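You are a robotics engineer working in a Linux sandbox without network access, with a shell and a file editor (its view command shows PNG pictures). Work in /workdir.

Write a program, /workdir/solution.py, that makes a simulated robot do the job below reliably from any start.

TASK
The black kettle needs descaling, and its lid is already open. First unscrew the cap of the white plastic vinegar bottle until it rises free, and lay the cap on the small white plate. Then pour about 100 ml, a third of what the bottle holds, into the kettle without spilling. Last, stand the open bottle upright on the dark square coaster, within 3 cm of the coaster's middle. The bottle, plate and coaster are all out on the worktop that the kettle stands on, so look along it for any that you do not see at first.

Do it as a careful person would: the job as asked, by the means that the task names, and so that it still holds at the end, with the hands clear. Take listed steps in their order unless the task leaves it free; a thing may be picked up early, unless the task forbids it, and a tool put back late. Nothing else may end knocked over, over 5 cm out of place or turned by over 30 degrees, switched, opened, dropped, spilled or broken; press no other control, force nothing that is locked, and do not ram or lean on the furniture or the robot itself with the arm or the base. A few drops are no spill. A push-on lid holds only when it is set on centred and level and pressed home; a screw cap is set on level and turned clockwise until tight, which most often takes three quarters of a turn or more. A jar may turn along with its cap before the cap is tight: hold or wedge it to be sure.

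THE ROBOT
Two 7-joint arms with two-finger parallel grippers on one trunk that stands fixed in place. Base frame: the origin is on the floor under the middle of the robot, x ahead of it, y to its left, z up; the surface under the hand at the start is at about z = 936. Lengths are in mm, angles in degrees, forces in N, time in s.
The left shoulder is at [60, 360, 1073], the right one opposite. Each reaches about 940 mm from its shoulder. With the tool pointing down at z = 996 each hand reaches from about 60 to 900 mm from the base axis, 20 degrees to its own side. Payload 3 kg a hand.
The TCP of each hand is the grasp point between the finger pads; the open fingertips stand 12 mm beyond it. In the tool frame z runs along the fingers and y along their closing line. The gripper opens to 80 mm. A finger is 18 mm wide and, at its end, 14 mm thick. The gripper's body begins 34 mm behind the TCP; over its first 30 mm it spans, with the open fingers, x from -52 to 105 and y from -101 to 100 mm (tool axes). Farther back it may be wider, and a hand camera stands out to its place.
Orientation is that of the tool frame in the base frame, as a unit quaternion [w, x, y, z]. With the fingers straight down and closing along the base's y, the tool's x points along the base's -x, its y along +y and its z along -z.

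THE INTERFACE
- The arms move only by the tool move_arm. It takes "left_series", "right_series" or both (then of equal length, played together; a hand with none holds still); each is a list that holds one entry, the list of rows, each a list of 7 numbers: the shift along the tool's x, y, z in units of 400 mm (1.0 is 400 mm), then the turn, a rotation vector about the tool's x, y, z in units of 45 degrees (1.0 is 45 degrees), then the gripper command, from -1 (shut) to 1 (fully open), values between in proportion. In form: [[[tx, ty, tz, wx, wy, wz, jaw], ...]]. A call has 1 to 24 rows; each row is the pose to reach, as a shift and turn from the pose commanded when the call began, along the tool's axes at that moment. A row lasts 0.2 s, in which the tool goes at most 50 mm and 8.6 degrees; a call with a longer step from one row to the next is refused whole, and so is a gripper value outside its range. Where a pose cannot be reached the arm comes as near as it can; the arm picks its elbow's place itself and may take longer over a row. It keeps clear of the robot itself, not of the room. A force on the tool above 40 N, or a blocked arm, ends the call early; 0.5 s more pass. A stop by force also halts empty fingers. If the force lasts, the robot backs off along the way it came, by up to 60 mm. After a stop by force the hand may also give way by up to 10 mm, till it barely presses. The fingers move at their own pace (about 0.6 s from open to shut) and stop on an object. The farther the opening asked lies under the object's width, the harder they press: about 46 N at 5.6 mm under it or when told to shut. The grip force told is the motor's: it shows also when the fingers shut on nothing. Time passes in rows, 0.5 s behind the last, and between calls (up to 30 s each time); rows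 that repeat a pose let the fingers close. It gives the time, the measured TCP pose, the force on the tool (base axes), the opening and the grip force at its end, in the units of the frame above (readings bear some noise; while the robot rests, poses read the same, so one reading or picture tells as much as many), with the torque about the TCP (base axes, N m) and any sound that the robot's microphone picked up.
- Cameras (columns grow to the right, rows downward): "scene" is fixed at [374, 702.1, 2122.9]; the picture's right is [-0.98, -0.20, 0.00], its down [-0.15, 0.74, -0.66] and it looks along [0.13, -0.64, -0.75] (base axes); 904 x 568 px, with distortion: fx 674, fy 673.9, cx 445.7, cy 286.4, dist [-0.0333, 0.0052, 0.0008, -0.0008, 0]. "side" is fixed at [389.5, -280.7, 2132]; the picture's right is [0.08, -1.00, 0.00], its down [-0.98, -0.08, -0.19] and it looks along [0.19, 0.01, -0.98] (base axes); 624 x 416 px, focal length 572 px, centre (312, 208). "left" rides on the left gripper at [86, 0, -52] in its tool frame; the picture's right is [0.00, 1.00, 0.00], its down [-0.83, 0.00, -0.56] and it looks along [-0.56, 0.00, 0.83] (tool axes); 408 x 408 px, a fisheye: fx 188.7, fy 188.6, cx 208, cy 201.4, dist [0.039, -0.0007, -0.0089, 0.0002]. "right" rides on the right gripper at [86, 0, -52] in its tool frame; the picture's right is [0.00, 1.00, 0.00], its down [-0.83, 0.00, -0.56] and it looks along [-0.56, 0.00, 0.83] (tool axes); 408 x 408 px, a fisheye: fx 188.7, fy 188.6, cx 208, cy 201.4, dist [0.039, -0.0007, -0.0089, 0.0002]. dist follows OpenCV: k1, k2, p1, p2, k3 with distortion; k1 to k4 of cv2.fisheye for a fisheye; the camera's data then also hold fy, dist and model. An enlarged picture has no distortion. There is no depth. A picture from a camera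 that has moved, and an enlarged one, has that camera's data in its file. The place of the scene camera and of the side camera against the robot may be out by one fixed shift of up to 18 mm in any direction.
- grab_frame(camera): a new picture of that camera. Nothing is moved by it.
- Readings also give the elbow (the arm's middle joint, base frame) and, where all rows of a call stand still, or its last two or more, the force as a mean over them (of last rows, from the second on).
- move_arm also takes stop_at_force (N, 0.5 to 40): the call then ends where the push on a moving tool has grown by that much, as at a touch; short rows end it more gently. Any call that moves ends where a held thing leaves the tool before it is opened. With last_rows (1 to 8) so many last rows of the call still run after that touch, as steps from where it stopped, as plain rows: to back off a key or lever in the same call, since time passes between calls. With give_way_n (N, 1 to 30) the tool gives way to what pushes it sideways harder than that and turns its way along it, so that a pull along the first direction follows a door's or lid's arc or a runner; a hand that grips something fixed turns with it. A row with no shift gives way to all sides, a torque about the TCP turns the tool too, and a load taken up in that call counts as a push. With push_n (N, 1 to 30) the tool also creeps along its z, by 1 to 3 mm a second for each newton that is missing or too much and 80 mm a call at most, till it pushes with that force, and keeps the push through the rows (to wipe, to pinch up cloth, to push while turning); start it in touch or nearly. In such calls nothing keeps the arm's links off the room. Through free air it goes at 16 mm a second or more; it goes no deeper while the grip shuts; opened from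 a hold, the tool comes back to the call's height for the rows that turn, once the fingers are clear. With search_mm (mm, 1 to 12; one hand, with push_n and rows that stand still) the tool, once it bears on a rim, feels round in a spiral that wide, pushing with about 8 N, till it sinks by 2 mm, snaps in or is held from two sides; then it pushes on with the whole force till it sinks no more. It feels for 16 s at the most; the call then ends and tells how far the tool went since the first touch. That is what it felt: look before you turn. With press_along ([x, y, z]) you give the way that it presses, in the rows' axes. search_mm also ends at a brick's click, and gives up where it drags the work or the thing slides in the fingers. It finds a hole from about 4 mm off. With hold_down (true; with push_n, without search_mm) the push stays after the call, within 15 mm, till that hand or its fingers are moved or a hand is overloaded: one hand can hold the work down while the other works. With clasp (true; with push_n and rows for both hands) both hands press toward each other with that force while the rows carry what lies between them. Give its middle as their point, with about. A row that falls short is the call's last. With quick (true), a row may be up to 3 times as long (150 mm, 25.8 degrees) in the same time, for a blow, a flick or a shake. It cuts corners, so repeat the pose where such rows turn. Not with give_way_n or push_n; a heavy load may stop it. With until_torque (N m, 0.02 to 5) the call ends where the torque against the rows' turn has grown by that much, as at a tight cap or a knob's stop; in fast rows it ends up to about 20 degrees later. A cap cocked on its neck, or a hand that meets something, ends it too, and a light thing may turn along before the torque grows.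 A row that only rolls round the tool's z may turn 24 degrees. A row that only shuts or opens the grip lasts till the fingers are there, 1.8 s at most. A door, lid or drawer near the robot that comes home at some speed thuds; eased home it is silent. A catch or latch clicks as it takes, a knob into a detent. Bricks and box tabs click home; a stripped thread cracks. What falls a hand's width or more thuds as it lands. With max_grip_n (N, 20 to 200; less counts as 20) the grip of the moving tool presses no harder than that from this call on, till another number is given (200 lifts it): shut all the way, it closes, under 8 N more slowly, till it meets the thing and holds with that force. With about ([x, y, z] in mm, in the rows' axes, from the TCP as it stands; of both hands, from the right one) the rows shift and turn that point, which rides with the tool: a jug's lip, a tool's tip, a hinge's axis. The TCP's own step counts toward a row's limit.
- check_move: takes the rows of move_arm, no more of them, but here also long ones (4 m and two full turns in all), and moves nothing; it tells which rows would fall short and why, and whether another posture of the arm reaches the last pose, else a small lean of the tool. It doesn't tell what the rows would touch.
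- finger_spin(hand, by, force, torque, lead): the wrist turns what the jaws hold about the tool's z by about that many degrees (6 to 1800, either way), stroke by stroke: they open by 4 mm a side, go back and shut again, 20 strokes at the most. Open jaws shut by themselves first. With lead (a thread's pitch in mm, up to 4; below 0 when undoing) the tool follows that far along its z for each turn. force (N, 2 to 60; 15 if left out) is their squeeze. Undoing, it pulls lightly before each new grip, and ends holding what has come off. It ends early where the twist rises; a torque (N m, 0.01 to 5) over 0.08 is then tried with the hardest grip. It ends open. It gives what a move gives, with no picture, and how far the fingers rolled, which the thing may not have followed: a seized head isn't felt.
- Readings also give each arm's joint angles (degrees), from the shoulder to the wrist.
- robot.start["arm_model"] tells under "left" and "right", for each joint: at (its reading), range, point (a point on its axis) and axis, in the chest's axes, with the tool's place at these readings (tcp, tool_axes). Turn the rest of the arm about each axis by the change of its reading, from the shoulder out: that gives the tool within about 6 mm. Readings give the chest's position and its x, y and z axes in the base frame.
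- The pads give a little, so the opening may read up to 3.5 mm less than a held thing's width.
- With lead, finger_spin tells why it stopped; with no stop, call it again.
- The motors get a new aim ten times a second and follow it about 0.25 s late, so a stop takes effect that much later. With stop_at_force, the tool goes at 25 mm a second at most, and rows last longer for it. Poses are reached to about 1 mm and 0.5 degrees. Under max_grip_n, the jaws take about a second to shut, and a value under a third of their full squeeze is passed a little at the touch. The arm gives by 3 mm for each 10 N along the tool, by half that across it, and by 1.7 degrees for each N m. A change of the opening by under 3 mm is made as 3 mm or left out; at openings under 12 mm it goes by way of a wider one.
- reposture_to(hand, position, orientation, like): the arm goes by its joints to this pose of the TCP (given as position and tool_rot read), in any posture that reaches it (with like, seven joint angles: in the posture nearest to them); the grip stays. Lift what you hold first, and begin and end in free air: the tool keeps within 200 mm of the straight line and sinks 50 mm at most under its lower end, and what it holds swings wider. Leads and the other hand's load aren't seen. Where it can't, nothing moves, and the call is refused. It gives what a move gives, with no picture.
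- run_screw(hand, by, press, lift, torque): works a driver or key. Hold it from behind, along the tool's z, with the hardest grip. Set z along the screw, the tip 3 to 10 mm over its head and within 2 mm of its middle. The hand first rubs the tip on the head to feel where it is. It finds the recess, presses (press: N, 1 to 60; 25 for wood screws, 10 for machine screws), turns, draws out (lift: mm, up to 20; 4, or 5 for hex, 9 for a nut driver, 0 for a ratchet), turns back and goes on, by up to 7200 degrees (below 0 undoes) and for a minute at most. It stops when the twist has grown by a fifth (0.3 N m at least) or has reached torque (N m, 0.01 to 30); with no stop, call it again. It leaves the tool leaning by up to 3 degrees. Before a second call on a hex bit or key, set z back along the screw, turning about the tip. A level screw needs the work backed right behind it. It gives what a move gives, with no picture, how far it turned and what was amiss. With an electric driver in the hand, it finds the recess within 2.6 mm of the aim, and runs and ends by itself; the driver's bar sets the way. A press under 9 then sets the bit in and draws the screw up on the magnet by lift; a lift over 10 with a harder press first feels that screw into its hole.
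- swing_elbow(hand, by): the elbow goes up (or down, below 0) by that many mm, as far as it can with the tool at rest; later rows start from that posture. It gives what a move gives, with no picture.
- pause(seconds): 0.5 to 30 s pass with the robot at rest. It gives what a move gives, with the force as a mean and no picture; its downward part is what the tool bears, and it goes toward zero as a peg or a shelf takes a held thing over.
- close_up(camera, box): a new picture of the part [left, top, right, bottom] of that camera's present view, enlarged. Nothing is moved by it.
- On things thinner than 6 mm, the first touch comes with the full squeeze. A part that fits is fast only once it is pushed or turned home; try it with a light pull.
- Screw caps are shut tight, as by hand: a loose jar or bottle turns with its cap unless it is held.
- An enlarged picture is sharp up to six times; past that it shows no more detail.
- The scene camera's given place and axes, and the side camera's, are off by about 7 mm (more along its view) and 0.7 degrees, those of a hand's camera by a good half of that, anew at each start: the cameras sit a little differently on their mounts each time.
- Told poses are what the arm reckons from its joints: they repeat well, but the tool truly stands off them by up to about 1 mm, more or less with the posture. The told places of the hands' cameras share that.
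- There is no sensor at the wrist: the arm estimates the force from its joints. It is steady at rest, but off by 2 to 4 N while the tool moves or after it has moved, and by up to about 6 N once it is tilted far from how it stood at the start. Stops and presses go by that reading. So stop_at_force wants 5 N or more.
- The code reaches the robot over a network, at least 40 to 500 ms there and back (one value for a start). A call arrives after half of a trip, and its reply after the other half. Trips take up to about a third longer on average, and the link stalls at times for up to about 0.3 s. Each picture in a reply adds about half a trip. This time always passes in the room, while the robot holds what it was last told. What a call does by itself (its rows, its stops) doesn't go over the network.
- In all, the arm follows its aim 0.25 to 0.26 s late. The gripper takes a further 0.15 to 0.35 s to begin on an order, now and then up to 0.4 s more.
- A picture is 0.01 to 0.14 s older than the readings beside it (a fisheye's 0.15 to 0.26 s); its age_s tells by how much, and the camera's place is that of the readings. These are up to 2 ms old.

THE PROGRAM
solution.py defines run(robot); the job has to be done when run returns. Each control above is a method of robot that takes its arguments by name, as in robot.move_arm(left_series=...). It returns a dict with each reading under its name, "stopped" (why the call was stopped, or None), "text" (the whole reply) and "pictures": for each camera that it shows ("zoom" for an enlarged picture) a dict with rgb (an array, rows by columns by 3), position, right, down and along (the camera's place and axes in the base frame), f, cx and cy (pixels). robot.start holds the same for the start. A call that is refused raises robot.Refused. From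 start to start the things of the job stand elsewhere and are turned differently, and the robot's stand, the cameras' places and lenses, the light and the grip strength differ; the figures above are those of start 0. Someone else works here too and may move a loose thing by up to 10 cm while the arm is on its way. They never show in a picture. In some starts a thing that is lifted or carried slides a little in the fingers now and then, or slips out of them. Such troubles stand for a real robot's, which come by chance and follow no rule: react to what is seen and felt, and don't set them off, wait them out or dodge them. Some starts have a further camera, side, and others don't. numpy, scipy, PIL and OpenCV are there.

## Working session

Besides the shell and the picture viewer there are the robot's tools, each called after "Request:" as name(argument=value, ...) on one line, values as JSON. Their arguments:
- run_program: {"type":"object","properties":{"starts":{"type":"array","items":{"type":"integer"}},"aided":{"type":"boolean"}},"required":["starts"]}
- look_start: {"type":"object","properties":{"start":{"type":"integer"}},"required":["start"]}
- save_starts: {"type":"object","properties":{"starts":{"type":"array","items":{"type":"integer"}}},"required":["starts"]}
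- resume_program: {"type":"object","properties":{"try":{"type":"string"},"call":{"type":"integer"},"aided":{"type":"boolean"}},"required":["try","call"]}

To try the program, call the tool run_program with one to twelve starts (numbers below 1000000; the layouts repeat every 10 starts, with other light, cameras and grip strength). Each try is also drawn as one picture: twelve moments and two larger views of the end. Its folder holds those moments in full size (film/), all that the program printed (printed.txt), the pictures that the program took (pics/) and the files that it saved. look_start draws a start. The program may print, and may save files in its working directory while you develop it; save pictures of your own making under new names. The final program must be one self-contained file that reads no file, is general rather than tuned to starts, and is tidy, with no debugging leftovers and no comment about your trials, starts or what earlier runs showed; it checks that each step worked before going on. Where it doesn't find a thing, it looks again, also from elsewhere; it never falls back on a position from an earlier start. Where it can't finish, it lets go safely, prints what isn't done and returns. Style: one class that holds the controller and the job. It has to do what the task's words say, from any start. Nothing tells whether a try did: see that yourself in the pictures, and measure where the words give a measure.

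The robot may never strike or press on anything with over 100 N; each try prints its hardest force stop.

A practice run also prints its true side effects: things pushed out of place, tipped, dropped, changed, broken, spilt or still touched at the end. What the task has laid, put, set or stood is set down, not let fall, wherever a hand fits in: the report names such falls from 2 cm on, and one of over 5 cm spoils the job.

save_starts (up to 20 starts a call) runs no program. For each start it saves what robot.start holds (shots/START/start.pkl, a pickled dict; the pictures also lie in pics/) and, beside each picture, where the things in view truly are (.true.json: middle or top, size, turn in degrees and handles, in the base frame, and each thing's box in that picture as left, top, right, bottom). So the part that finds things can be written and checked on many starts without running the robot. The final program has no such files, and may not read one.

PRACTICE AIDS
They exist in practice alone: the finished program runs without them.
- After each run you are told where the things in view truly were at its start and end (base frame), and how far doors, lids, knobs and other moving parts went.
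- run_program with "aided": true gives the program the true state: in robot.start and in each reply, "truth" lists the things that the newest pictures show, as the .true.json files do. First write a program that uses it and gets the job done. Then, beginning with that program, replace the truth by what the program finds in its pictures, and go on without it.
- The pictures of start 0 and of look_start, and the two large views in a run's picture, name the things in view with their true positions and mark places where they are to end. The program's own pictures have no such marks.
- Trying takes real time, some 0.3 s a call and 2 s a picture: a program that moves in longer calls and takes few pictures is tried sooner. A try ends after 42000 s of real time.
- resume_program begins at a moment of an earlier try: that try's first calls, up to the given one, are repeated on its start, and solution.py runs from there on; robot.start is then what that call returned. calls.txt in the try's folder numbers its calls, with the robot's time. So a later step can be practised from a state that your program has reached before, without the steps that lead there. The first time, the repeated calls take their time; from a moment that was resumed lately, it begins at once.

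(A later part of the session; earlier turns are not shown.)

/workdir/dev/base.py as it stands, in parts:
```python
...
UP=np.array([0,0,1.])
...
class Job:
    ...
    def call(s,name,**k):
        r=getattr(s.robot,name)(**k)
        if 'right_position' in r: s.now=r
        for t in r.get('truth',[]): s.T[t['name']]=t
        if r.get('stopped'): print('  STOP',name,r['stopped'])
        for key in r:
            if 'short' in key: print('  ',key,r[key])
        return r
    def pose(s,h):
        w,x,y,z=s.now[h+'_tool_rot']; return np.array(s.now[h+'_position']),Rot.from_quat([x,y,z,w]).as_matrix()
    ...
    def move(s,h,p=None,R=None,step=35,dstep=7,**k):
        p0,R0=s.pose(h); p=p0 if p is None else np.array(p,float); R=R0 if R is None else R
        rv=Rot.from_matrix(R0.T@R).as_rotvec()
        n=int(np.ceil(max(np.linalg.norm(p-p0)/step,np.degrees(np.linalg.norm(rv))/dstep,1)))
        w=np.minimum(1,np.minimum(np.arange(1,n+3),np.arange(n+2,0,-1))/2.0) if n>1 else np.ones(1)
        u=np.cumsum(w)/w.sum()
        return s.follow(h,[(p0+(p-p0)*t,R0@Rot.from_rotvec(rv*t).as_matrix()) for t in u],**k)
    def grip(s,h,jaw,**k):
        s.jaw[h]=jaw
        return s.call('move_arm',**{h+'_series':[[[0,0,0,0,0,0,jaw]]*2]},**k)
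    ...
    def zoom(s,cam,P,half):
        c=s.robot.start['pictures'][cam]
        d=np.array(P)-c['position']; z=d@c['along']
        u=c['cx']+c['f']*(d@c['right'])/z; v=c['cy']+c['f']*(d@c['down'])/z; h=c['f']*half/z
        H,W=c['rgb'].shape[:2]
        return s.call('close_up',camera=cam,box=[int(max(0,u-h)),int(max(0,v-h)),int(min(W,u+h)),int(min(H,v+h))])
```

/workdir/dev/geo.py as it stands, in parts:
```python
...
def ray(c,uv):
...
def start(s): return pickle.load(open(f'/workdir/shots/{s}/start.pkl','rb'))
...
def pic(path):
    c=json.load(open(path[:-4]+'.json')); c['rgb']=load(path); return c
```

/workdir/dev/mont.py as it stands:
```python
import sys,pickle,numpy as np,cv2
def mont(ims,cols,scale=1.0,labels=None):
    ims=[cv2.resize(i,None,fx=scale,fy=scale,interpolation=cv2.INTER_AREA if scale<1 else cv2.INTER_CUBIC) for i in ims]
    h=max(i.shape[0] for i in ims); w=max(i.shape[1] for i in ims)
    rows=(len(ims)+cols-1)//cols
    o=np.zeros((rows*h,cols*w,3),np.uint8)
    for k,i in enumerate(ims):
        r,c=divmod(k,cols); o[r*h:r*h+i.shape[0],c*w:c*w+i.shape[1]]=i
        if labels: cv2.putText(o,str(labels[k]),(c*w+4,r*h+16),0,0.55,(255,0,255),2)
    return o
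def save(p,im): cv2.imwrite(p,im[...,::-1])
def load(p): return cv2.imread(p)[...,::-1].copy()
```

```bash
cd /workdir; for d in runs/*; do echo $d; ls -l --time-style=full-iso $d | awk '{print "   ",$6,$7,$9}' | tail -n +2; done; ls -l --time-style=full-iso dev | awk '{print $6,$7,$9}'; cat runs/006_start6/printed.txt | tail -5; tail -5 runs/006_start6/calls.txt; sed -n '254,262p;286,296p;318,330p' runs/006_start6/calls.txt | tr '\n' ';'
```

```text
runs/002_start6
    1970-01-01 00:00:00.000000000 calls.txt
    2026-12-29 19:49:33.299498878 film
    1970-01-01 00:00:00.000000000 film.png
    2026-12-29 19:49:20.418847878 pics
    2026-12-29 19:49:25.643498598 printed.txt
    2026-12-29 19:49:16.726316938 solution.py
runs/003_start6
    1970-01-01 00:00:00.000000000 calls.txt
    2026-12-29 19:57:42.603516762 film
    1970-01-01 00:00:00.000000000 film.png
    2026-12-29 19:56:51.615494424 pics
    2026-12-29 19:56:51.631514899 printed.txt
    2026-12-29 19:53:51.442675593 solution.py
runs/004_start6
    1970-01-01 00:00:00.000000000 calls.txt
    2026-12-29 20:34:23.263597194 film
    1970-01-01 00:00:00.000000000 film.png
    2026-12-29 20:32:30.314329878 pics
    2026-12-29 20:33:39.424737469 printed.txt
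    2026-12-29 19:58:54.128914472 solution.py
runs/005_start6
    1970-01-01 00:00:00.000000000 calls.txt
    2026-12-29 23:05:51.371929357 film
    1970-01-01 00:00:00.000000000 film.png
    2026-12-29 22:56:57.529777652 log.json
    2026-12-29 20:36:55.129676844 printed.txt
    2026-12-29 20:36:54.882458898 solution.py
runs/006_start6
    1970-01-01 00:00:00.000000000 calls.txt
    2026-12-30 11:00:32.409496625 film
    1970-01-01 00:00:00.000000000 film.png
    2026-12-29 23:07:59.400920461 printed.txt
    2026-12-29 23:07:59.152598006 solution.py
  
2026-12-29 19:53:22.927548763 base.py
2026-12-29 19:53:22.929226583 e1.py
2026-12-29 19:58:26.586184534 e2.py
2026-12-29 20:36:03.167923491 e3.py
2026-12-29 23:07:00.711553929 e4.py
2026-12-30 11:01:07.066322367 fl.py
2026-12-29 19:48:49.375497273 geo.py
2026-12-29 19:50:59.611414465 kin.py
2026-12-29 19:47:42.310132796 mont.py
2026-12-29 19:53:22.931507271 pm.py
480 611.4 s move_arm
481 612.7 s move_arm
482 613.9 s move_arm
483 615.1 s move_arm
484 616.4 s move_arm
254 355.3 s move_arm;255 356.5 s move_arm;256 357.8 s move_arm;257 359.4 s move_arm;258 360.2 s move_arm;259 361.1 s move_arm;260 361.9 s move_arm;261 363.4 s move_arm;262 364.2 s move_arm;286 384.4 s move_arm;287 385.2 s move_arm;288 386.0 s move_arm;289 386.9 s move_arm;290 387.7 s move_arm;291 388.5 s move_arm;292 390.0 s move_arm;293 390.8 s move_arm;294 391.7 s move_arm;295 392.5 s move_arm;296 393.4 s move_arm;318 411.8 s move_arm;319 412.7 s move_arm;320 413.5 s move_arm;321 414.4 s move_arm;322 415.2 s move_arm;323 416.6 s move_arm;324 417.4 s move_arm;325 418.3 s move_arm;326 419.1 s move_arm;327 421.2 s move_arm;328 422.4 s move_arm;329 423.7 s move_arm;330 424.9 s move_arm;
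```

```bash
cd /workdir; for r in 003_start6 004_start6; do echo $r; stat -c '%z %n' runs/$r/pics/*.png | sed 's#runs/.*/pics/##; s/\.[0-9]* +0000//' | tail -n +5; done; grep -E 'grab|close' runs/004_start6/calls.txt | tr '\n' ';'; cat dev/e4.py | head -3; ps aux | head -20
```

```text
003_start6
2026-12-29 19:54:02 004_right.png
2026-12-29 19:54:09 007_right.png
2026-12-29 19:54:10 008_scene.png
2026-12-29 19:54:14 010_right.png
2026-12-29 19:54:26 015_right.png
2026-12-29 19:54:28 016_zoom.png
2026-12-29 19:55:04 025_scene.png
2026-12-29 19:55:18 027_left.png
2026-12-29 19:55:27 030_left.png
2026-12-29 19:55:28 031_zoom.png
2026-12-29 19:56:51 034_zoom.png
004_start6
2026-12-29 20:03:08 055_right.png
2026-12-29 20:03:09 056_scene.png
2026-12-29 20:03:52 067_zoom.png
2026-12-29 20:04:00 070_right.png
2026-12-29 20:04:02 071_scene.png
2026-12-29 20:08:21 085_zoom.png
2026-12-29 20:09:44 093_zoom.png
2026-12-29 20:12:39 101_zoom.png
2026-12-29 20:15:48 109_zoom.png
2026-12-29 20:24:52 118_zoom.png
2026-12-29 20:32:30 126_zoom.png
3 5.7 s grab_frame;6 9.5 s grab_frame;7 9.8 s grab_frame;9 11.8 s grab_frame;13 18.0 s grab_frame;14 18.2 s close_up;21 30.3 s grab_frame;23 34.5 s grab_frame;25 37.0 s grab_frame;26 37.2 s close_up;28 61.1 s grab_frame;30 63.2 s grab_frame;33 68.5 s grab_frame;37 74.3 s grab_frame;43 87.9 s grab_frame;44 88.1 s grab_frame;53 104.2 s close_up;56 107.8 s grab_frame;57 108.0 s grab_frame;69 123.1 s close_up;76 132.3 s close_up;83 141.6 s close_up;90 150.9 s close_up;97 160.2 s close_up;104 170.8 s close_up;import json
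def run(robot):
    j=Job(robot); j.jaw={'left':1,'right':-1}; L=[]
USER       PID %CPU %MEM    VSZ   RSS TTY      STAT START   TIME COMMAND
root         1  0.1  0.3  64656 12696 ?        S<Ll Dec29   1:35 /process_api --firecracker-init --addr 0.0.0.0:2024 --max-ws-buffer-size 32768 --block-local-connections --log-vsock-port 5002 --control-vsock-port 5001 --listen-vsock-port 2024 --tcp-readiness-only --auth-required
root         2  0.0  0.0      0     0 ?        S    Dec29   0:00 [kthreadd]
root         3  0.0  0.0      0     0 ?        S    Dec29   0:00 [pool_workqueue_release]
root         4  0.0  0.0      0     0 ?        I<   Dec29   0:00 [kworker/R-rcu_gp]
root         5  0.0  0.0      0     0 ?        I<   Dec29   0:00 [kworker/R-sync_wq]
root         6  0.0  0.0      0     0 ?        I<   Dec29   0:00 [kworker/R-kvfree_rcu_reclaim]
root         7  0.0  0.0      0     0 ?        I<   Dec29   0:00 [kworker/R-slub_flushwq]
root         8  0.0  0.0      0     0 ?        I<   Dec29   0:00 [kworker/R-netns]
root        10  0.0  0.0      0     0 ?        I<   Dec29   0:00 [kworker/0:0H-kblockd]
root        11  0.0  0.0      0     0 ?        I    Dec29   0:02 [kworker/0:1-events]
root        13  0.0  0.0      0     0 ?        I<   Dec29   0:00 [kworker/R-mm_percpu_wq]
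root        14  0.0  0.0      0     0 ?        S    Dec29   0:00 [ksoftirqd/0]
root        15  0.0  0.0      0     0 ?        I    Dec29   0:01 [rcu_preempt]
root        16  0.0  0.0      0     0 ?        S    Dec29   0:00 [rcu_exp_par_gp_kthread_worker/0]
root        17  0.0  0.0      0     0 ?        S    Dec29   0:00 [rcu_exp_gp_kthread_worker]
root        18  0.0  0.0      0     0 ?        S    Dec29   0:00 [migration/0]
root        19  0.0  0.0      0     0 ?        I<   Dec29   0:00 [kworker/R-vmap_drain]
root        20  0.0  0.0      0     0 ?        I<   Dec29   0:00 [kworker/R-vmap_drain_helpers]
root        21  0.0  0.0      0     0 ?        S    Dec29   0:00 [cpuhp/0]
```

```bash
cd /workdir
python3 -c "
import json,glob
L=json.load(open(glob.glob('runs/005*/log.json')[0]))
for l in L[55:66]: print(l[0],l[1],'%.1f'%l[2],l[3],l[4],l[5],l[7])
"; python3 -c "
import sys; sys.path.insert(0,'dev')
from geo import *
fs=sorted(glob.glob('runs/004_start6/pics/*zoom.png'))[-4:]
save('view/a.png',mont([load(f)[100:520,200:700] for f in fs],4,0.9))"
```

```text
p 170.3 70.4 [1.5, 1.9, -3.4] [1.48, 1.93, -3.41] [-0.61, -0.38, -0.06] [671.1, -505.3, 1181.7]
roll7 171.1 77.2 [2.4, 1.5, -3.2] None [-0.46, -0.39, 0.03] [671.2, -505.6, 1181.6]
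p 172.3 76.9 [2.2, 1.6, -3.2] [2.22, 1.54, -3.2] [-0.45, -0.41, 0.05] [671.1, -505.5, 1181.7]
p 173.4 76.9 [2.2, 1.5, -3.2] [2.24, 1.52, -3.18] [-0.46, -0.39, 0.05] [671.1, -505.5, 1181.7]
p 174.6 76.9 [2.3, 1.5, -3.2] [2.23, 1.52, -3.18] [-0.46, -0.38, 0.03] [671.1, -505.5, 1181.7]
roll8 175.4 84.8 [1.0, 1.3, -4.8] None [-0.58, -0.24, 0.15] [671.3, -505.6, 1182.3]
p 176.5 84.9 [0.9, 1.3, -4.2] [0.86, 1.27, -4.17] [-0.55, -0.25, 0.1] [671.3, -505.6, 1181.6]
p 177.7 84.9 [0.9, 1.3, -4.0] [0.88, 1.26, -4.06] [-0.55, -0.25, 0.1] [671.3, -505.6, 1181.7]
p 178.8 84.9 [0.9, 1.2, -4.0] [0.88, 1.27, -3.99] [-0.54, -0.27, 0.1] [671.3, -505.6, 1181.7]
p 179.9 84.9 [0.9, 1.3, -3.9] [0.88, 1.27, -3.93] [-0.53, -0.26, 0.1] [671.3, -505.6, 1181.7]
p 181.1 84.9 [0.9, 1.3, -3.9] [0.86, 1.26, -3.89] [-0.54, -0.27, 0.11] [671.3, -505.6, 1181.7]
```

View /workdir/view/a.png

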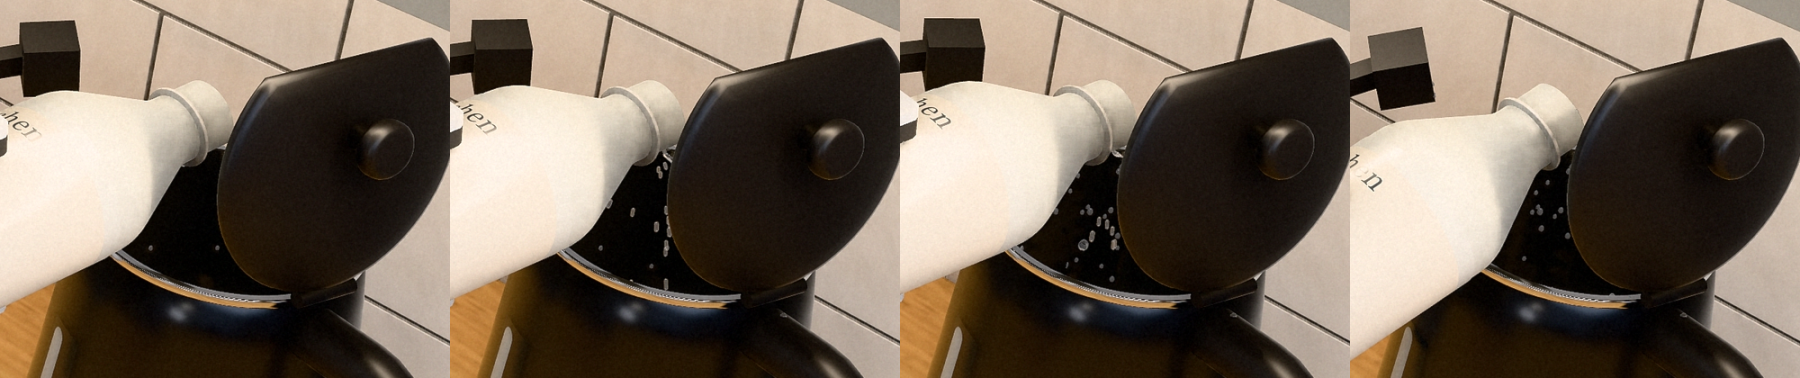

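```bash
cd /workdir; cat > dev/e5.py <<'E'
def run(robot):
    j=Job(robot); j.jaw={'left':1,'right':-1}
    p,R=j.pose('right'); G=p-UP*19.9
    def rd(): 
        r=j.call('pause',seconds=1.0); return np.array(r['right_mean force']+r['right_wrist_torque'])
    for k in range(6):
        j.move('right',G+UP*(2.5 if k%2 else 1.5),R,step=8)
        a0=rd(); a=rd(); z0=j.now['right_position'][2]
        j.grip('right',1 if k<3 else 0.88); b0=np.array(j.now['right_mean force']); b=rd(); z1=j.now['right_position'][2]
        print(k,'z',z0,z1,'drift',(a-a0)[:3],'diff',b-a,b0-a[:3],j.now['right_gripper_width'],j.now['clock'])
        j.move('right',G,R); j.grip('right',-1); j.move('right',G+UP*6,R)
E
cat dev/base.py dev/e5.py > solution.py
```

```text
(no output)
```

Request:
resume_program(try="003_start6", call=16)

```text
start 6: the program ran to its end; ended at 87 s after 48 calls; force stops 0; side effects: white vinegar is still touched; picture: runs/007_start6/film.png
truly, at the start (base frame, mm): white vinegar bottle middle [591.0, -279.0, 1030.0], turned -79.0 degrees; used plate middle [489.0, 74.0, 944.0], turned 71.0 degrees; electric kettle middle [787.0, -571.0, 1050.0], turned -105.0 degrees; slate coaster middle [540.0, -130.0, 939.0], turned 83.0 degrees; lid middle [591.0, -279.0, 1119.0], turned -79.0 degrees
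truly, at the end (base frame, mm): white vinegar bottle middle [591.0, -278.0, 1034.0], turned -79.0 degrees; used plate middle [489.0, 74.0, 944.0], turned 71.0 degrees; electric kettle middle [787.0, -571.0, 1050.0], turned -105.0 degrees; slate coaster middle [540.0, -130.0, 939.0], turned 83.0 degrees; lid middle [591.0, -278.0, 1123.0], turned -79.0 degrees; kettle switch middle [687.0, -569.0, 974.0], turned to 0.0 degrees (shut 0.0, open 14.0); dryer water tank middle [454.0, -138.0, 774.0], turned -90.0 degrees; kettle base middle [795.0, -540.0, 947.0], turned -105.0 degrees; tumble dryer programme dial middle [273.0, -329.0, 778.0], turned to -0.0 degrees (shut 0.0, open 300.0); kettle lid middle [781.0, -592.0, 1208.0], turned to 82.0 degrees (shut 0.0, open 82.0)
truly, parts that move: kettle switch turns from 0 (shut) to 14 (open) degrees: 0 at the start, 0 to 0 on the way, 0 at the end; tumble dryer programme dial turns from 0 (shut) to 300 (open) degrees: -0 at the start, -0 to -0 on the way, -0 at the end; washing machine start button slides from 0 (shut) to 2 (open) mm: -0 at the start, -0 to -0 on the way, -0 at the end; kettle lid turns from 0 (shut) to 82 (open) degrees: 82 at the start, 82 to 82 on the way, 82 at the end
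0 z 1007.4 1007.4 drift [-0.01 -0.02  0.01] diff [-0.55  0.12  3.14 -0.03 -0.07  0.09] [-0.43  0.04  2.25] 80.0 29.6
1 z 1009.3 1009.1 drift [0. 0. 0.] diff [-0.22 -0.5   4.1   0.12  0.19  0.01] [-0.2  -0.34  2.98] 80.0 40.4
2 z 1008.8 1008.9 drift [-0.01  0.    0.  ] diff [-0.44 -0.45  3.03 -0.12 -0.01  0.03] [-0.32 -0.33  2.2 ] 80.0 50.8
3 z 1009.7 1009.7 drift [ 0.   -0.02  0.01] diff [ 0.42 -0.05  3.89 -0.03 -0.08  0.01] [ 0.26 -0.04  2.38] 75.2 61.7
4 z 1008.1 1008.1 drift [0.   0.   0.01] diff [-0.25 -0.5   2.67 -0.09 -0.08  0.02] [-0.14 -0.27  1.86] 75.2 72.5
5 z 1009.0 1009.4 drift [-0.01  0.02  0.01] diff [-0.25 -0.04  2.96  0.03 -0.07 -0.04] [-0.23 -0.1   1.77] 75.2 83.5
```

```bash
cd /workdir; cat runs/007*/printed.txt
```

```text
0 z 1007.4 1007.4 drift [-0.01 -0.02  0.01] diff [-0.55  0.12  3.14 -0.03 -0.07  0.09] [-0.43  0.04  2.25] 80.0 29.6
1 z 1009.3 1009.1 drift [0. 0. 0.] diff [-0.22 -0.5   4.1   0.12  0.19  0.01] [-0.2  -0.34  2.98] 80.0 40.4
2 z 1008.8 1008.9 drift [-0.01  0.    0.  ] diff [-0.44 -0.45  3.03 -0.12 -0.01  0.03] [-0.32 -0.33  2.2 ] 80.0 50.8
3 z 1009.7 1009.7 drift [ 0.   -0.02  0.01] diff [ 0.42 -0.05  3.89 -0.03 -0.08  0.01] [ 0.26 -0.04  2.38] 75.2 61.7
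4 z 1008.1 1008.1 drift [0.   0.   0.01] diff [-0.25 -0.5   2.67 -0.09 -0.08  0.02] [-0.14 -0.27  1.86] 75.2 72.5
5 z 1009.0 1009.4 drift [-0.01  0.02  0.01] diff [-0.25 -0.04  2.96  0.03 -0.07 -0.04] [-0.23 -0.1   1.77] 75.2 83.5
```

```bash
cd /workdir
cat > /tmp/t.py <<'E'
import sys; sys.path.insert(0,'/workdir/dev')
from geo import *
from scipy import ndimage as ni
np.set_printoptions(precision=1,suppress=True,linewidth=150)
C=[];crops=[[],[]]
for s in range(20):
    d=start(s)
    for h in ('left','right'):
        im=d['pictures'][h]['rgb']; g=im.max(2).astype(float); row=[]
        for u0 in (127,295):
            sub=g[235:315,u0-35:u0+35]; m=ni.binary_opening(sub<75,iterations=3); l,n=ni.label(m)
            if n==0: row+=[np.nan]*3; continue
            k=1+np.argmax(ni.sum(m,l,range(1,n+1))); v,u=ni.center_of_mass(l==k); row+=[u+u0-35,v+235,(l==k).sum()]
        C.append(row)
        if abs(row[2]-row[5])<120 and row[2]<1100:
            for i in (0,1):
                M=np.array([[1/8,0,row[3*i]-30],[0,1/8,row[3*i+1]-30]])
                crops[i].append(cv2.warpAffine(im,M,(480,480),flags=cv2.WARP_INVERSE_MAP|cv2.INTER_CUBIC))
C=np.array(C); ok=(abs(C[:,2]-C[:,5])<120)&(C[:,2]<1100)
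print(ok.sum(),C[ok].mean(0),C[ok].std(0)); print(C[:6])
print('right pad all',np.nanmedian(C[:,3:],0), C[(abs(C[:,5]-np.median(C[:,5]))<150),3:].mean(0))
o=[np.median(c,0).astype(np.uint8) for c in crops]
for im in o:
    for k in range(0,480,40): im[k,::4]=(255,0,0); im[::4,k]=(255,0,0)
save('/workdir/view/a.png',np.hstack(o))
E
python3 /tmp/t.py
```

```text
27 [125.7 275.1 881.  289.9 275.2 894. ] [ 5.   4.5 87.5  4.8  4.8 89.5]
[[ 124.8  272.7  876.   290.3  271.5  903. ]
 [ 123.9  265.2  931.   290.6  265.1  923. ]
 [ 121.6  282.6  954.   294.9  282.7 1008. ]
 [ 140.6  267.3 1783.   296.5  272.   921. ]
 [ 123.   270.1  879.   289.9  271.3  922. ]
 [ 131.   280.3 1236.   289.3  283.9  863. ]]
right pad all [290.4 274.6 877. ] [290.  274.8 881.3]
```

View /workdir/view/a.png

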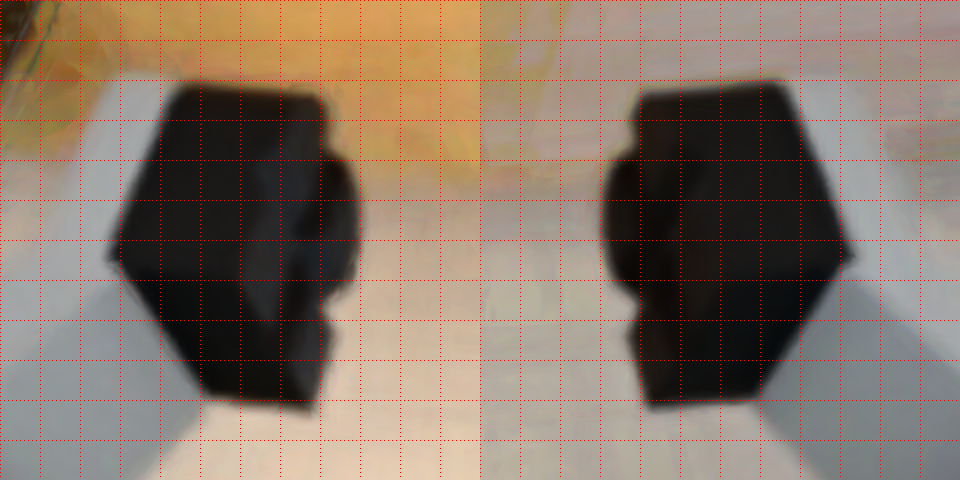

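```bash
cd /workdir; cat > /tmp/t.py <<'E'
import sys; sys.path.insert(0,'/workdir/dev')
from geo import *
np.set_printoptions(precision=1,suppress=True,linewidth=150)
c=dict(position=[86,0,-52],right=[0,1,0],down=[-.8277,0,-.5612],along=[-.5612,0,.8277],f=188.7,fy=188.6,cx=208,cy=201.4,dist=[0.039,-0.0007,-0.0089,0.0002],model='fisheye')
# mean camera data in tool frame
from scipy.spatial.transform import Rotation as Rot
P=[];A=[]
for s in range(20):
    d=start(s)
    for h in ('left','right'):
        w,x,y,z=d[h+'_tool_rot']; R=Rot.from_quat([x,y,z,w]).as_matrix(); p=d['pictures'][h]
        P.append(R.T@(p['position']-d[h+'_position'])); A.append(np.r_[R.T@p['along'],p['f'],p['cx'],p['cy'],p['dist'][0]])
print(np.mean(P,0),np.std(P,0)); print((np.mean(A,0)*1000),np.std(A,0)*1000)
for n,(u,v),x in [('B',(322,96),9),('A',(181,85),9),('I',(110,258),9),('H',(207,397),-9),('G',(314,408),-9)]:
    uv=[125.8+(u-240)/8,275.1+(v-240)/8]; d=ray(c,uv); print(n,np.array(c['position'])+d*(x-86)/d[0])
E
python3 /tmp/t.py
cat > dev/vis.py <<'E'
import cv2
import numpy as np
from scipy.spatial.transform import Rotation

UP = np.array([0.0, 0.0, 1.0])
TABLE_Z = 936.0
PAD = np.array([[9, 39.3, 8.1], [9, 49.0, 8.3], [9, 49.0, -5.2], [-9, 48.9, -5.2], [-9, 40.2, -5.0]])


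def turn(axis, degrees):
    return Rotation.from_rotvec(np.radians(degrees) * np.asarray(axis, float)).as_matrix()


def project(view, points):
    local = (np.asarray(points, float) - view["eye"]) @ view["axes"]
    off_axis = np.hypot(local[..., 0], local[..., 1]) + 1e-9
    angle = np.minimum(np.arctan2(off_axis, local[..., 2]), 1.5)
    radius = angle * np.polyval([*view["dist"][::-1], 1.0], angle ** 2)
    return local[..., :2] * (radius / off_axis)[..., None] * view["focal"] + view["centre"]


def sample(layer, pixels):
    flat = pixels.reshape(-1, 2)
    from scipy.ndimage import map_coordinates
    return map_coordinates(layer, [flat[:, 1], flat[:, 0]], order=1, cval=np.nan).reshape(pixels.shape[:-1])


def revolve(profile, count=48):
    angles = np.linspace(0, 2 * np.pi, count, endpoint=False)
    return np.array([[r * np.cos(a), r * np.sin(a), z] for z, r in profile for a in angles])


def trace(corners, spacing):
    """Evenly spaced points and their tangents along a polyline."""
    legs = np.diff(corners, axis=0)
    lengths = np.linalg.norm(legs, axis=1) + 1e-9
    ends = np.cumsum(lengths)
    along = np.arange(spacing / 2, ends[-1], spacing)
    leg = np.searchsorted(ends, along)
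    tangents = legs[leg] / lengths[leg, None]
    return corners[leg + 1] - tangents * (ends[leg] - along)[:, None], tangents


def silhouette(parts, eye, spacing):
    """Outline of a union of convex point sets as seen from eye, running clockwise in the picture."""
    ahead = np.vstack(parts).mean(0) - eye
    facing = Rotation.align_vectors([ahead], [UP])[0].as_matrix()

    def flatten(points):
        local = (points - eye) @ facing
        return (1000 * local[:, :2] / np.maximum(local[:, 2:], 1.0)).astype(np.float32)

    hulls = [part[cv2.convexHull(flatten(part), returnPoints=False)[:, 0]] for part in parts]
    polygons = [flatten(hull) for hull in hulls]
    outline = []
    for hull, own in zip(hulls, polygons):
        points, tangents = trace(np.vstack([hull, hull[:1]]), spacing)
        free = [all(other is own or cv2.pointPolygonTest(other, (float(u), float(v)), False) < 0 for other in polygons)
                for u, v in flatten(points)]
        outline.append(np.hstack([points, tangents])[free])
    return np.split(np.vstack(outline), 2, axis=1)


def find_edges(view, layer, points, tangents, reach):
    """For outline points, the nearby pixels where the layer falls from inside to outside."""
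    pixels = project(view, points)
    along = project(view, points + 0.1 * tangents) - pixels
    normals = along[:, ::-1] * [1, -1] / (np.linalg.norm(along, axis=1, keepdims=True) + 1e-12)
    steps = np.arange(-reach - 2, reach + 2.01, 0.5)
    values = sample(view[layer], pixels[:, None] + steps[:, None] * normals[:, None])
    window = np.lib.stride_tricks.sliding_window_view(values, 9, axis=1)
    fall = np.nan_to_num(window @ (np.array([1, 1, 1, 0.6, 0, -0.6, -1, -1, -1]) / 3.6))
    offsets = steps[4:-4]
    best = 1 + np.argmax((fall * (1 - 0.4 * (offsets / reach) ** 2))[:, 1:-1], axis=1)
    before, peak, after = (fall[np.arange(len(best)), best + k] for k in (-1, 0, 1))
    offset = offsets[best] + 0.25 * np.clip((before - after) / np.minimum(before - 2 * peak + after, -1e-6), -2, 2)
    strength = np.clip((peak - 0.04) / 0.08, 0, 1) * (peak >= np.maximum(before, after))
    return pixels + offset[:, None] * normals, normals, strength
E
cat > dev/vt.py <<'E'
import sys; sys.path.insert(0,'/workdir/dev')
from vis import *
import geo
from mont import mont,save,load
from scipy.optimize import least_squares
np.set_printoptions(precision=2,suppress=True,linewidth=160)
def mkview(p):
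    rgb=p['rgb'].astype(np.float32)
    r,g,b=rgb.transpose(2,0,1)
    wood=np.median(rgb[(r-b>0.25*(r+b))&(r>80)],axis=0)
    return dict(rgb=p['rgb'],eye=np.array(p['position'],float),axes=np.array([p['right'],p['down'],p['along']]).T,focal=np.array([p['f'],p['fy']]),centre=np.array([p['cx'],p['cy']]),dist=list(p['dist']),
      pale=(b-r*wood[2]/wood[0])/wood[0],dark=1-r/wood[0],wood=wood)
def calib(v):
    # tool frame from the nominal camera
    Ct=np.array([[0,1,0],[-.8277,0,-.5612],[-.5612,0,.8277]]).T
    v0=dict(v,eye=np.array([86,0,-52.]),axes=Ct)
    o=[trace(PAD,1.0),trace((PAD*[1,-1,1])[::-1],1.0)]
    P=np.vstack([a for a,b in o]);T=np.vstack([b for a,b in o])
    mv=lambda x: dict(v0,eye=v0['eye']+x[:3],axes=Ct@turn(UP,x[3]))
    x=np.zeros(4)
    for reach in (14,8,4,2,2):
        e,n,w=find_edges(mv(x),'dark',P,T,reach)
        r=least_squares(lambda x:w*((project(mv(x),P)-e)*n).sum(1),x,loss='cauchy',f_scale=reach/4); x=r.x
    R=v['axes']@Ct.T
    return x,np.mean(w*(abs(r.fun)<1)),dict(v,eye=v['eye']+R@x[:3],axes=v['axes']@turn(UP,x[3]))
def draw(v,P,s=2,im=None,col=(255,0,0)):
    if im is None: im=cv2.resize(v['rgb'],None,fx=s,fy=s,interpolation=cv2.INTER_CUBIC)
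    for u in project(v,P) if P.shape[1]==3 else P: cv2.circle(im,tuple(int(round(a)) for a in (u+.5)*s-.5),1,col,-1)
    return im
if __name__=='__main__':
    X=[]
    for s in range(20):
        d=geo.start(s); o=[calib(mkview(d['pictures'][h]))[:2] for h in ('left','right')]; print(s,*o); X+=[a for a,b in o]
    print(np.mean(X,0),np.std(X,0))
    for f in ('000_right','004_right','007_right','010_right','000_left','027_left','030_left'): print(f,calib(mkview(geo.pic(f'/workdir/runs/003_start6/pics/{f}.png')))[:2])
E
python3 dev/vt.py | sed 's/array//g; s/np.float64//g' | cut -c1-140
```

```text
[ 86.4   0.  -51.7] [0.7 0.7 0.2]
[  -562.4      0.     826.9 188700.  208000.  201400.      39. ] [0.8 1.  0.5 0.  0.  0.  0. ]
B [  9.  -38.3   8.7]
A [  9.  -48.9   8.7]
I [  9.  -48.9  -5.7]
H [ -9.  -48.6  -5.6]
G [ -9.  -40.4  -5.4]
0 (([-2.54,  0.53, -0.58,  0.38]), (0.77)) (([-5.68,  0.51, -2.94,  0.15]), (0.74))
1 (([-2.25, -0.19,  6.91,  0.08]), (0.76)) (([-2.72, -3.63,  0.02, -0.41]), (0.65))
2 (([-3.56,  0.7 , -0.75, -0.22]), (0.75)) (([2.63, 0.9 , 4.22, 0.1 ]), (0.6446014770865441))
3 (([ 0.74, -0.3 ,  3.6 , -0.48]), (0.7)) (([ 1.42, -3.37, -2.88, -0.25]), (0.7246819677783384))
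4 (([ 3.02,  1.37, -1.66,  0.12]), (0.76)) (([-1.16, -0.18,  5.09,  0.14]), (0.6731220182279746))
5 (([-0.94, -2.53, -3.12, -0.13]), (0.7)) (([ 2.18, -0.01, -0.63, -0.25]), (0.71))
6 (([ 2.14,  3.39, -1.57,  0.75]), (0.67)) (([-1.68, -1.42, -4.7 , -0.58]), (0.6896200031869941))
7 (([ 2.65,  1.86,  1.68, -0.35]), (0.75)) (([ 3.52, -1.7 , -3.81,  0.11]), (0.75))
8 (([-3.15, -2.19,  5.11,  0.12]), (0.76)) (([ 1.65, -6.26, -4.33,  0.12]), (0.87))
9 (([-1.35,  0.69,  1.1 ,  0.08]), (0.65)) (([ 5.12,  0.46, -5.04, -0.5 ]), (0.6525099946061769))
10 (([-0.13, -0.43, -0.96, -0.14]), (0.75)) (([-3.97, -1.22,  1.76, -0.26]), (0.7532631324231625))
11 (([-4.3 ,  1.33,  2.3 , -0.06]), (0.63)) (([ 0.45,  0.99, -4.37,  0.58]), (0.7281821065313286))
12 (([ 3.59, -2.89, -2.31,  0.  ]), (0.82)) (([ 3.26, -4.42, -0.42,  0.26]), (0.6973616651528411))
13 (([-3.12,  1.42,  5.49,  0.26]), (0.75)) (([  3.11,   0.75, -10.26,  -0.07]), (0.8669338838590517))
14 (([ 2.25,  3.62, -0.12,  0.17]), (0.8297360497050815)) (([ 3.3 ,  2.  , -1.07,  0.16]), (0.72))
15 (([-1.78, -0.79,  1.96, -0.26]), (0.67)) (([-3.37,  2.14, -0.92,  0.13]), (0.63))
16 (([-5.25, -3.41,  8.1 , -0.51]), (0.61)) (([-1.28, -0.92, -0.02,  0.07]), (0.7180315218038028))
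17 (([-0.49, -1.44, -1.63, -0.26]), (0.81)) (([-1.91,  1.67,  0.71, -0.33]), (0.76))
18 (([-5.76,  5.43,  5.07,  0.45]), (0.6892519053485658)) (([-1.97,  2.33,  8.15,  0.47]), (0.64))
19 (([ 4.61,  1.91, -6.32, -0.41]), (0.77)) (([ 1.44, -4.02, -6.3 , -0.07]), (0.78))
[-0.28 -0.18 -0.14 -0.02] [2.98 2.38 4.07 0.31]
000_right (([-1.68, -1.42, -4.7 , -0.58]), (0.6896200031869941))
004_right (([-1.89, -1.38, -4.73, -0.51]), (0.76))
007_right (([-1.79, -1.47, -4.68, -0.57]), (0.64))
010_right (([-1.8 , -1.55, -4.64, -0.69]), (0.82))
000_left (([ 2.14,  3.39, -1.57,  0.75]), (0.67))
027_left (([ 1.92,  3.39, -1.66,  0.83]), (0.61))
030_left (([ 2.01,  3.43, -1.6 ,  0.84]), (0.74))
```

```bash
cd /workdir; sed -i 's/^PAD = .*/PAD = np.array([[9, 40.0, 8.7], [9, 48.9, 8.7], [9, 48.9, -5.7], [-9, 48.7, -5.6], [-9, 41.0, -5.4]])/' dev/vis.py; python3 dev/vt.py | sed 's/array//g; s/np.float64//g' | cut -c1-140 | tail -9
cat > /tmp/t.py <<'E'
import sys; sys.path.insert(0,'/workdir/dev')
from vt import *
B=np.array([591,-279,936.]); K=np.array([795.2,-540.3,936])
body=revolve([(0,31),(2,34),(6,36),(120,36),(130,34),(140,29.5),(166,15.5)])
neck=revolve([(166,14.5),(175,14.5)]); fl=revolve([(168,17),(170,17)]); cap=revolve([(175,18),(191,18)])
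ims=[]
for f in ('007_right','010_right'):
    v=calib(mkview(geo.pic(f'/workdir/runs/003_start6/pics/{f}.png')))[2]
    P,T=silhouette([p+B for p in (body,neck,fl,cap)],v['eye'],3)
    ims.append(draw(v,P,3)[:1000,350:950])
v=calib(mkview(geo.pic(f'/workdir/runs/003_start6/pics/004_right.png')))[2]
kb=revolve([(16,78),(212,58)]); base=revolve([(0,86),(22,86)])
P,T=silhouette([p+K for p in (kb,base)],v['eye'],6)
ims.append(draw(v,P,7)[600:1600,1050:1750])
save('/workdir/view/a.png',np.hstack(ims))
E
python3 /tmp/t.py
```

```text
19 (([ 4.83,  1.86, -6.43, -0.49]), (0.7551020408163265)) (([ 1.69, -3.94, -6.26, -0.02]), (0.7857142857142857))
[-0.25 -0.16 -0.31  0.01] [3.01 2.3  4.   0.29]
000_right (([-1.49, -1.32, -4.83, -0.38]), (0.8163265306122449))
004_right (([-1.71, -1.26, -4.66, -0.46]), (0.7551020408163265))
007_right (([-1.72, -1.21, -4.63, -0.37]), (0.8469387755102041))
010_right (([-1.66, -1.3 , -4.65, -0.4 ]), (0.8061224489795918))
000_left (([ 2.13,  3.22, -1.72,  0.58]), (0.8571428571428571))
027_left (([ 2.09,  3.15, -1.68,  0.56]), (0.8469387755102041))
030_left (([ 2.14,  3.27, -1.72,  0.6 ]), (0.8163265306122449))
```

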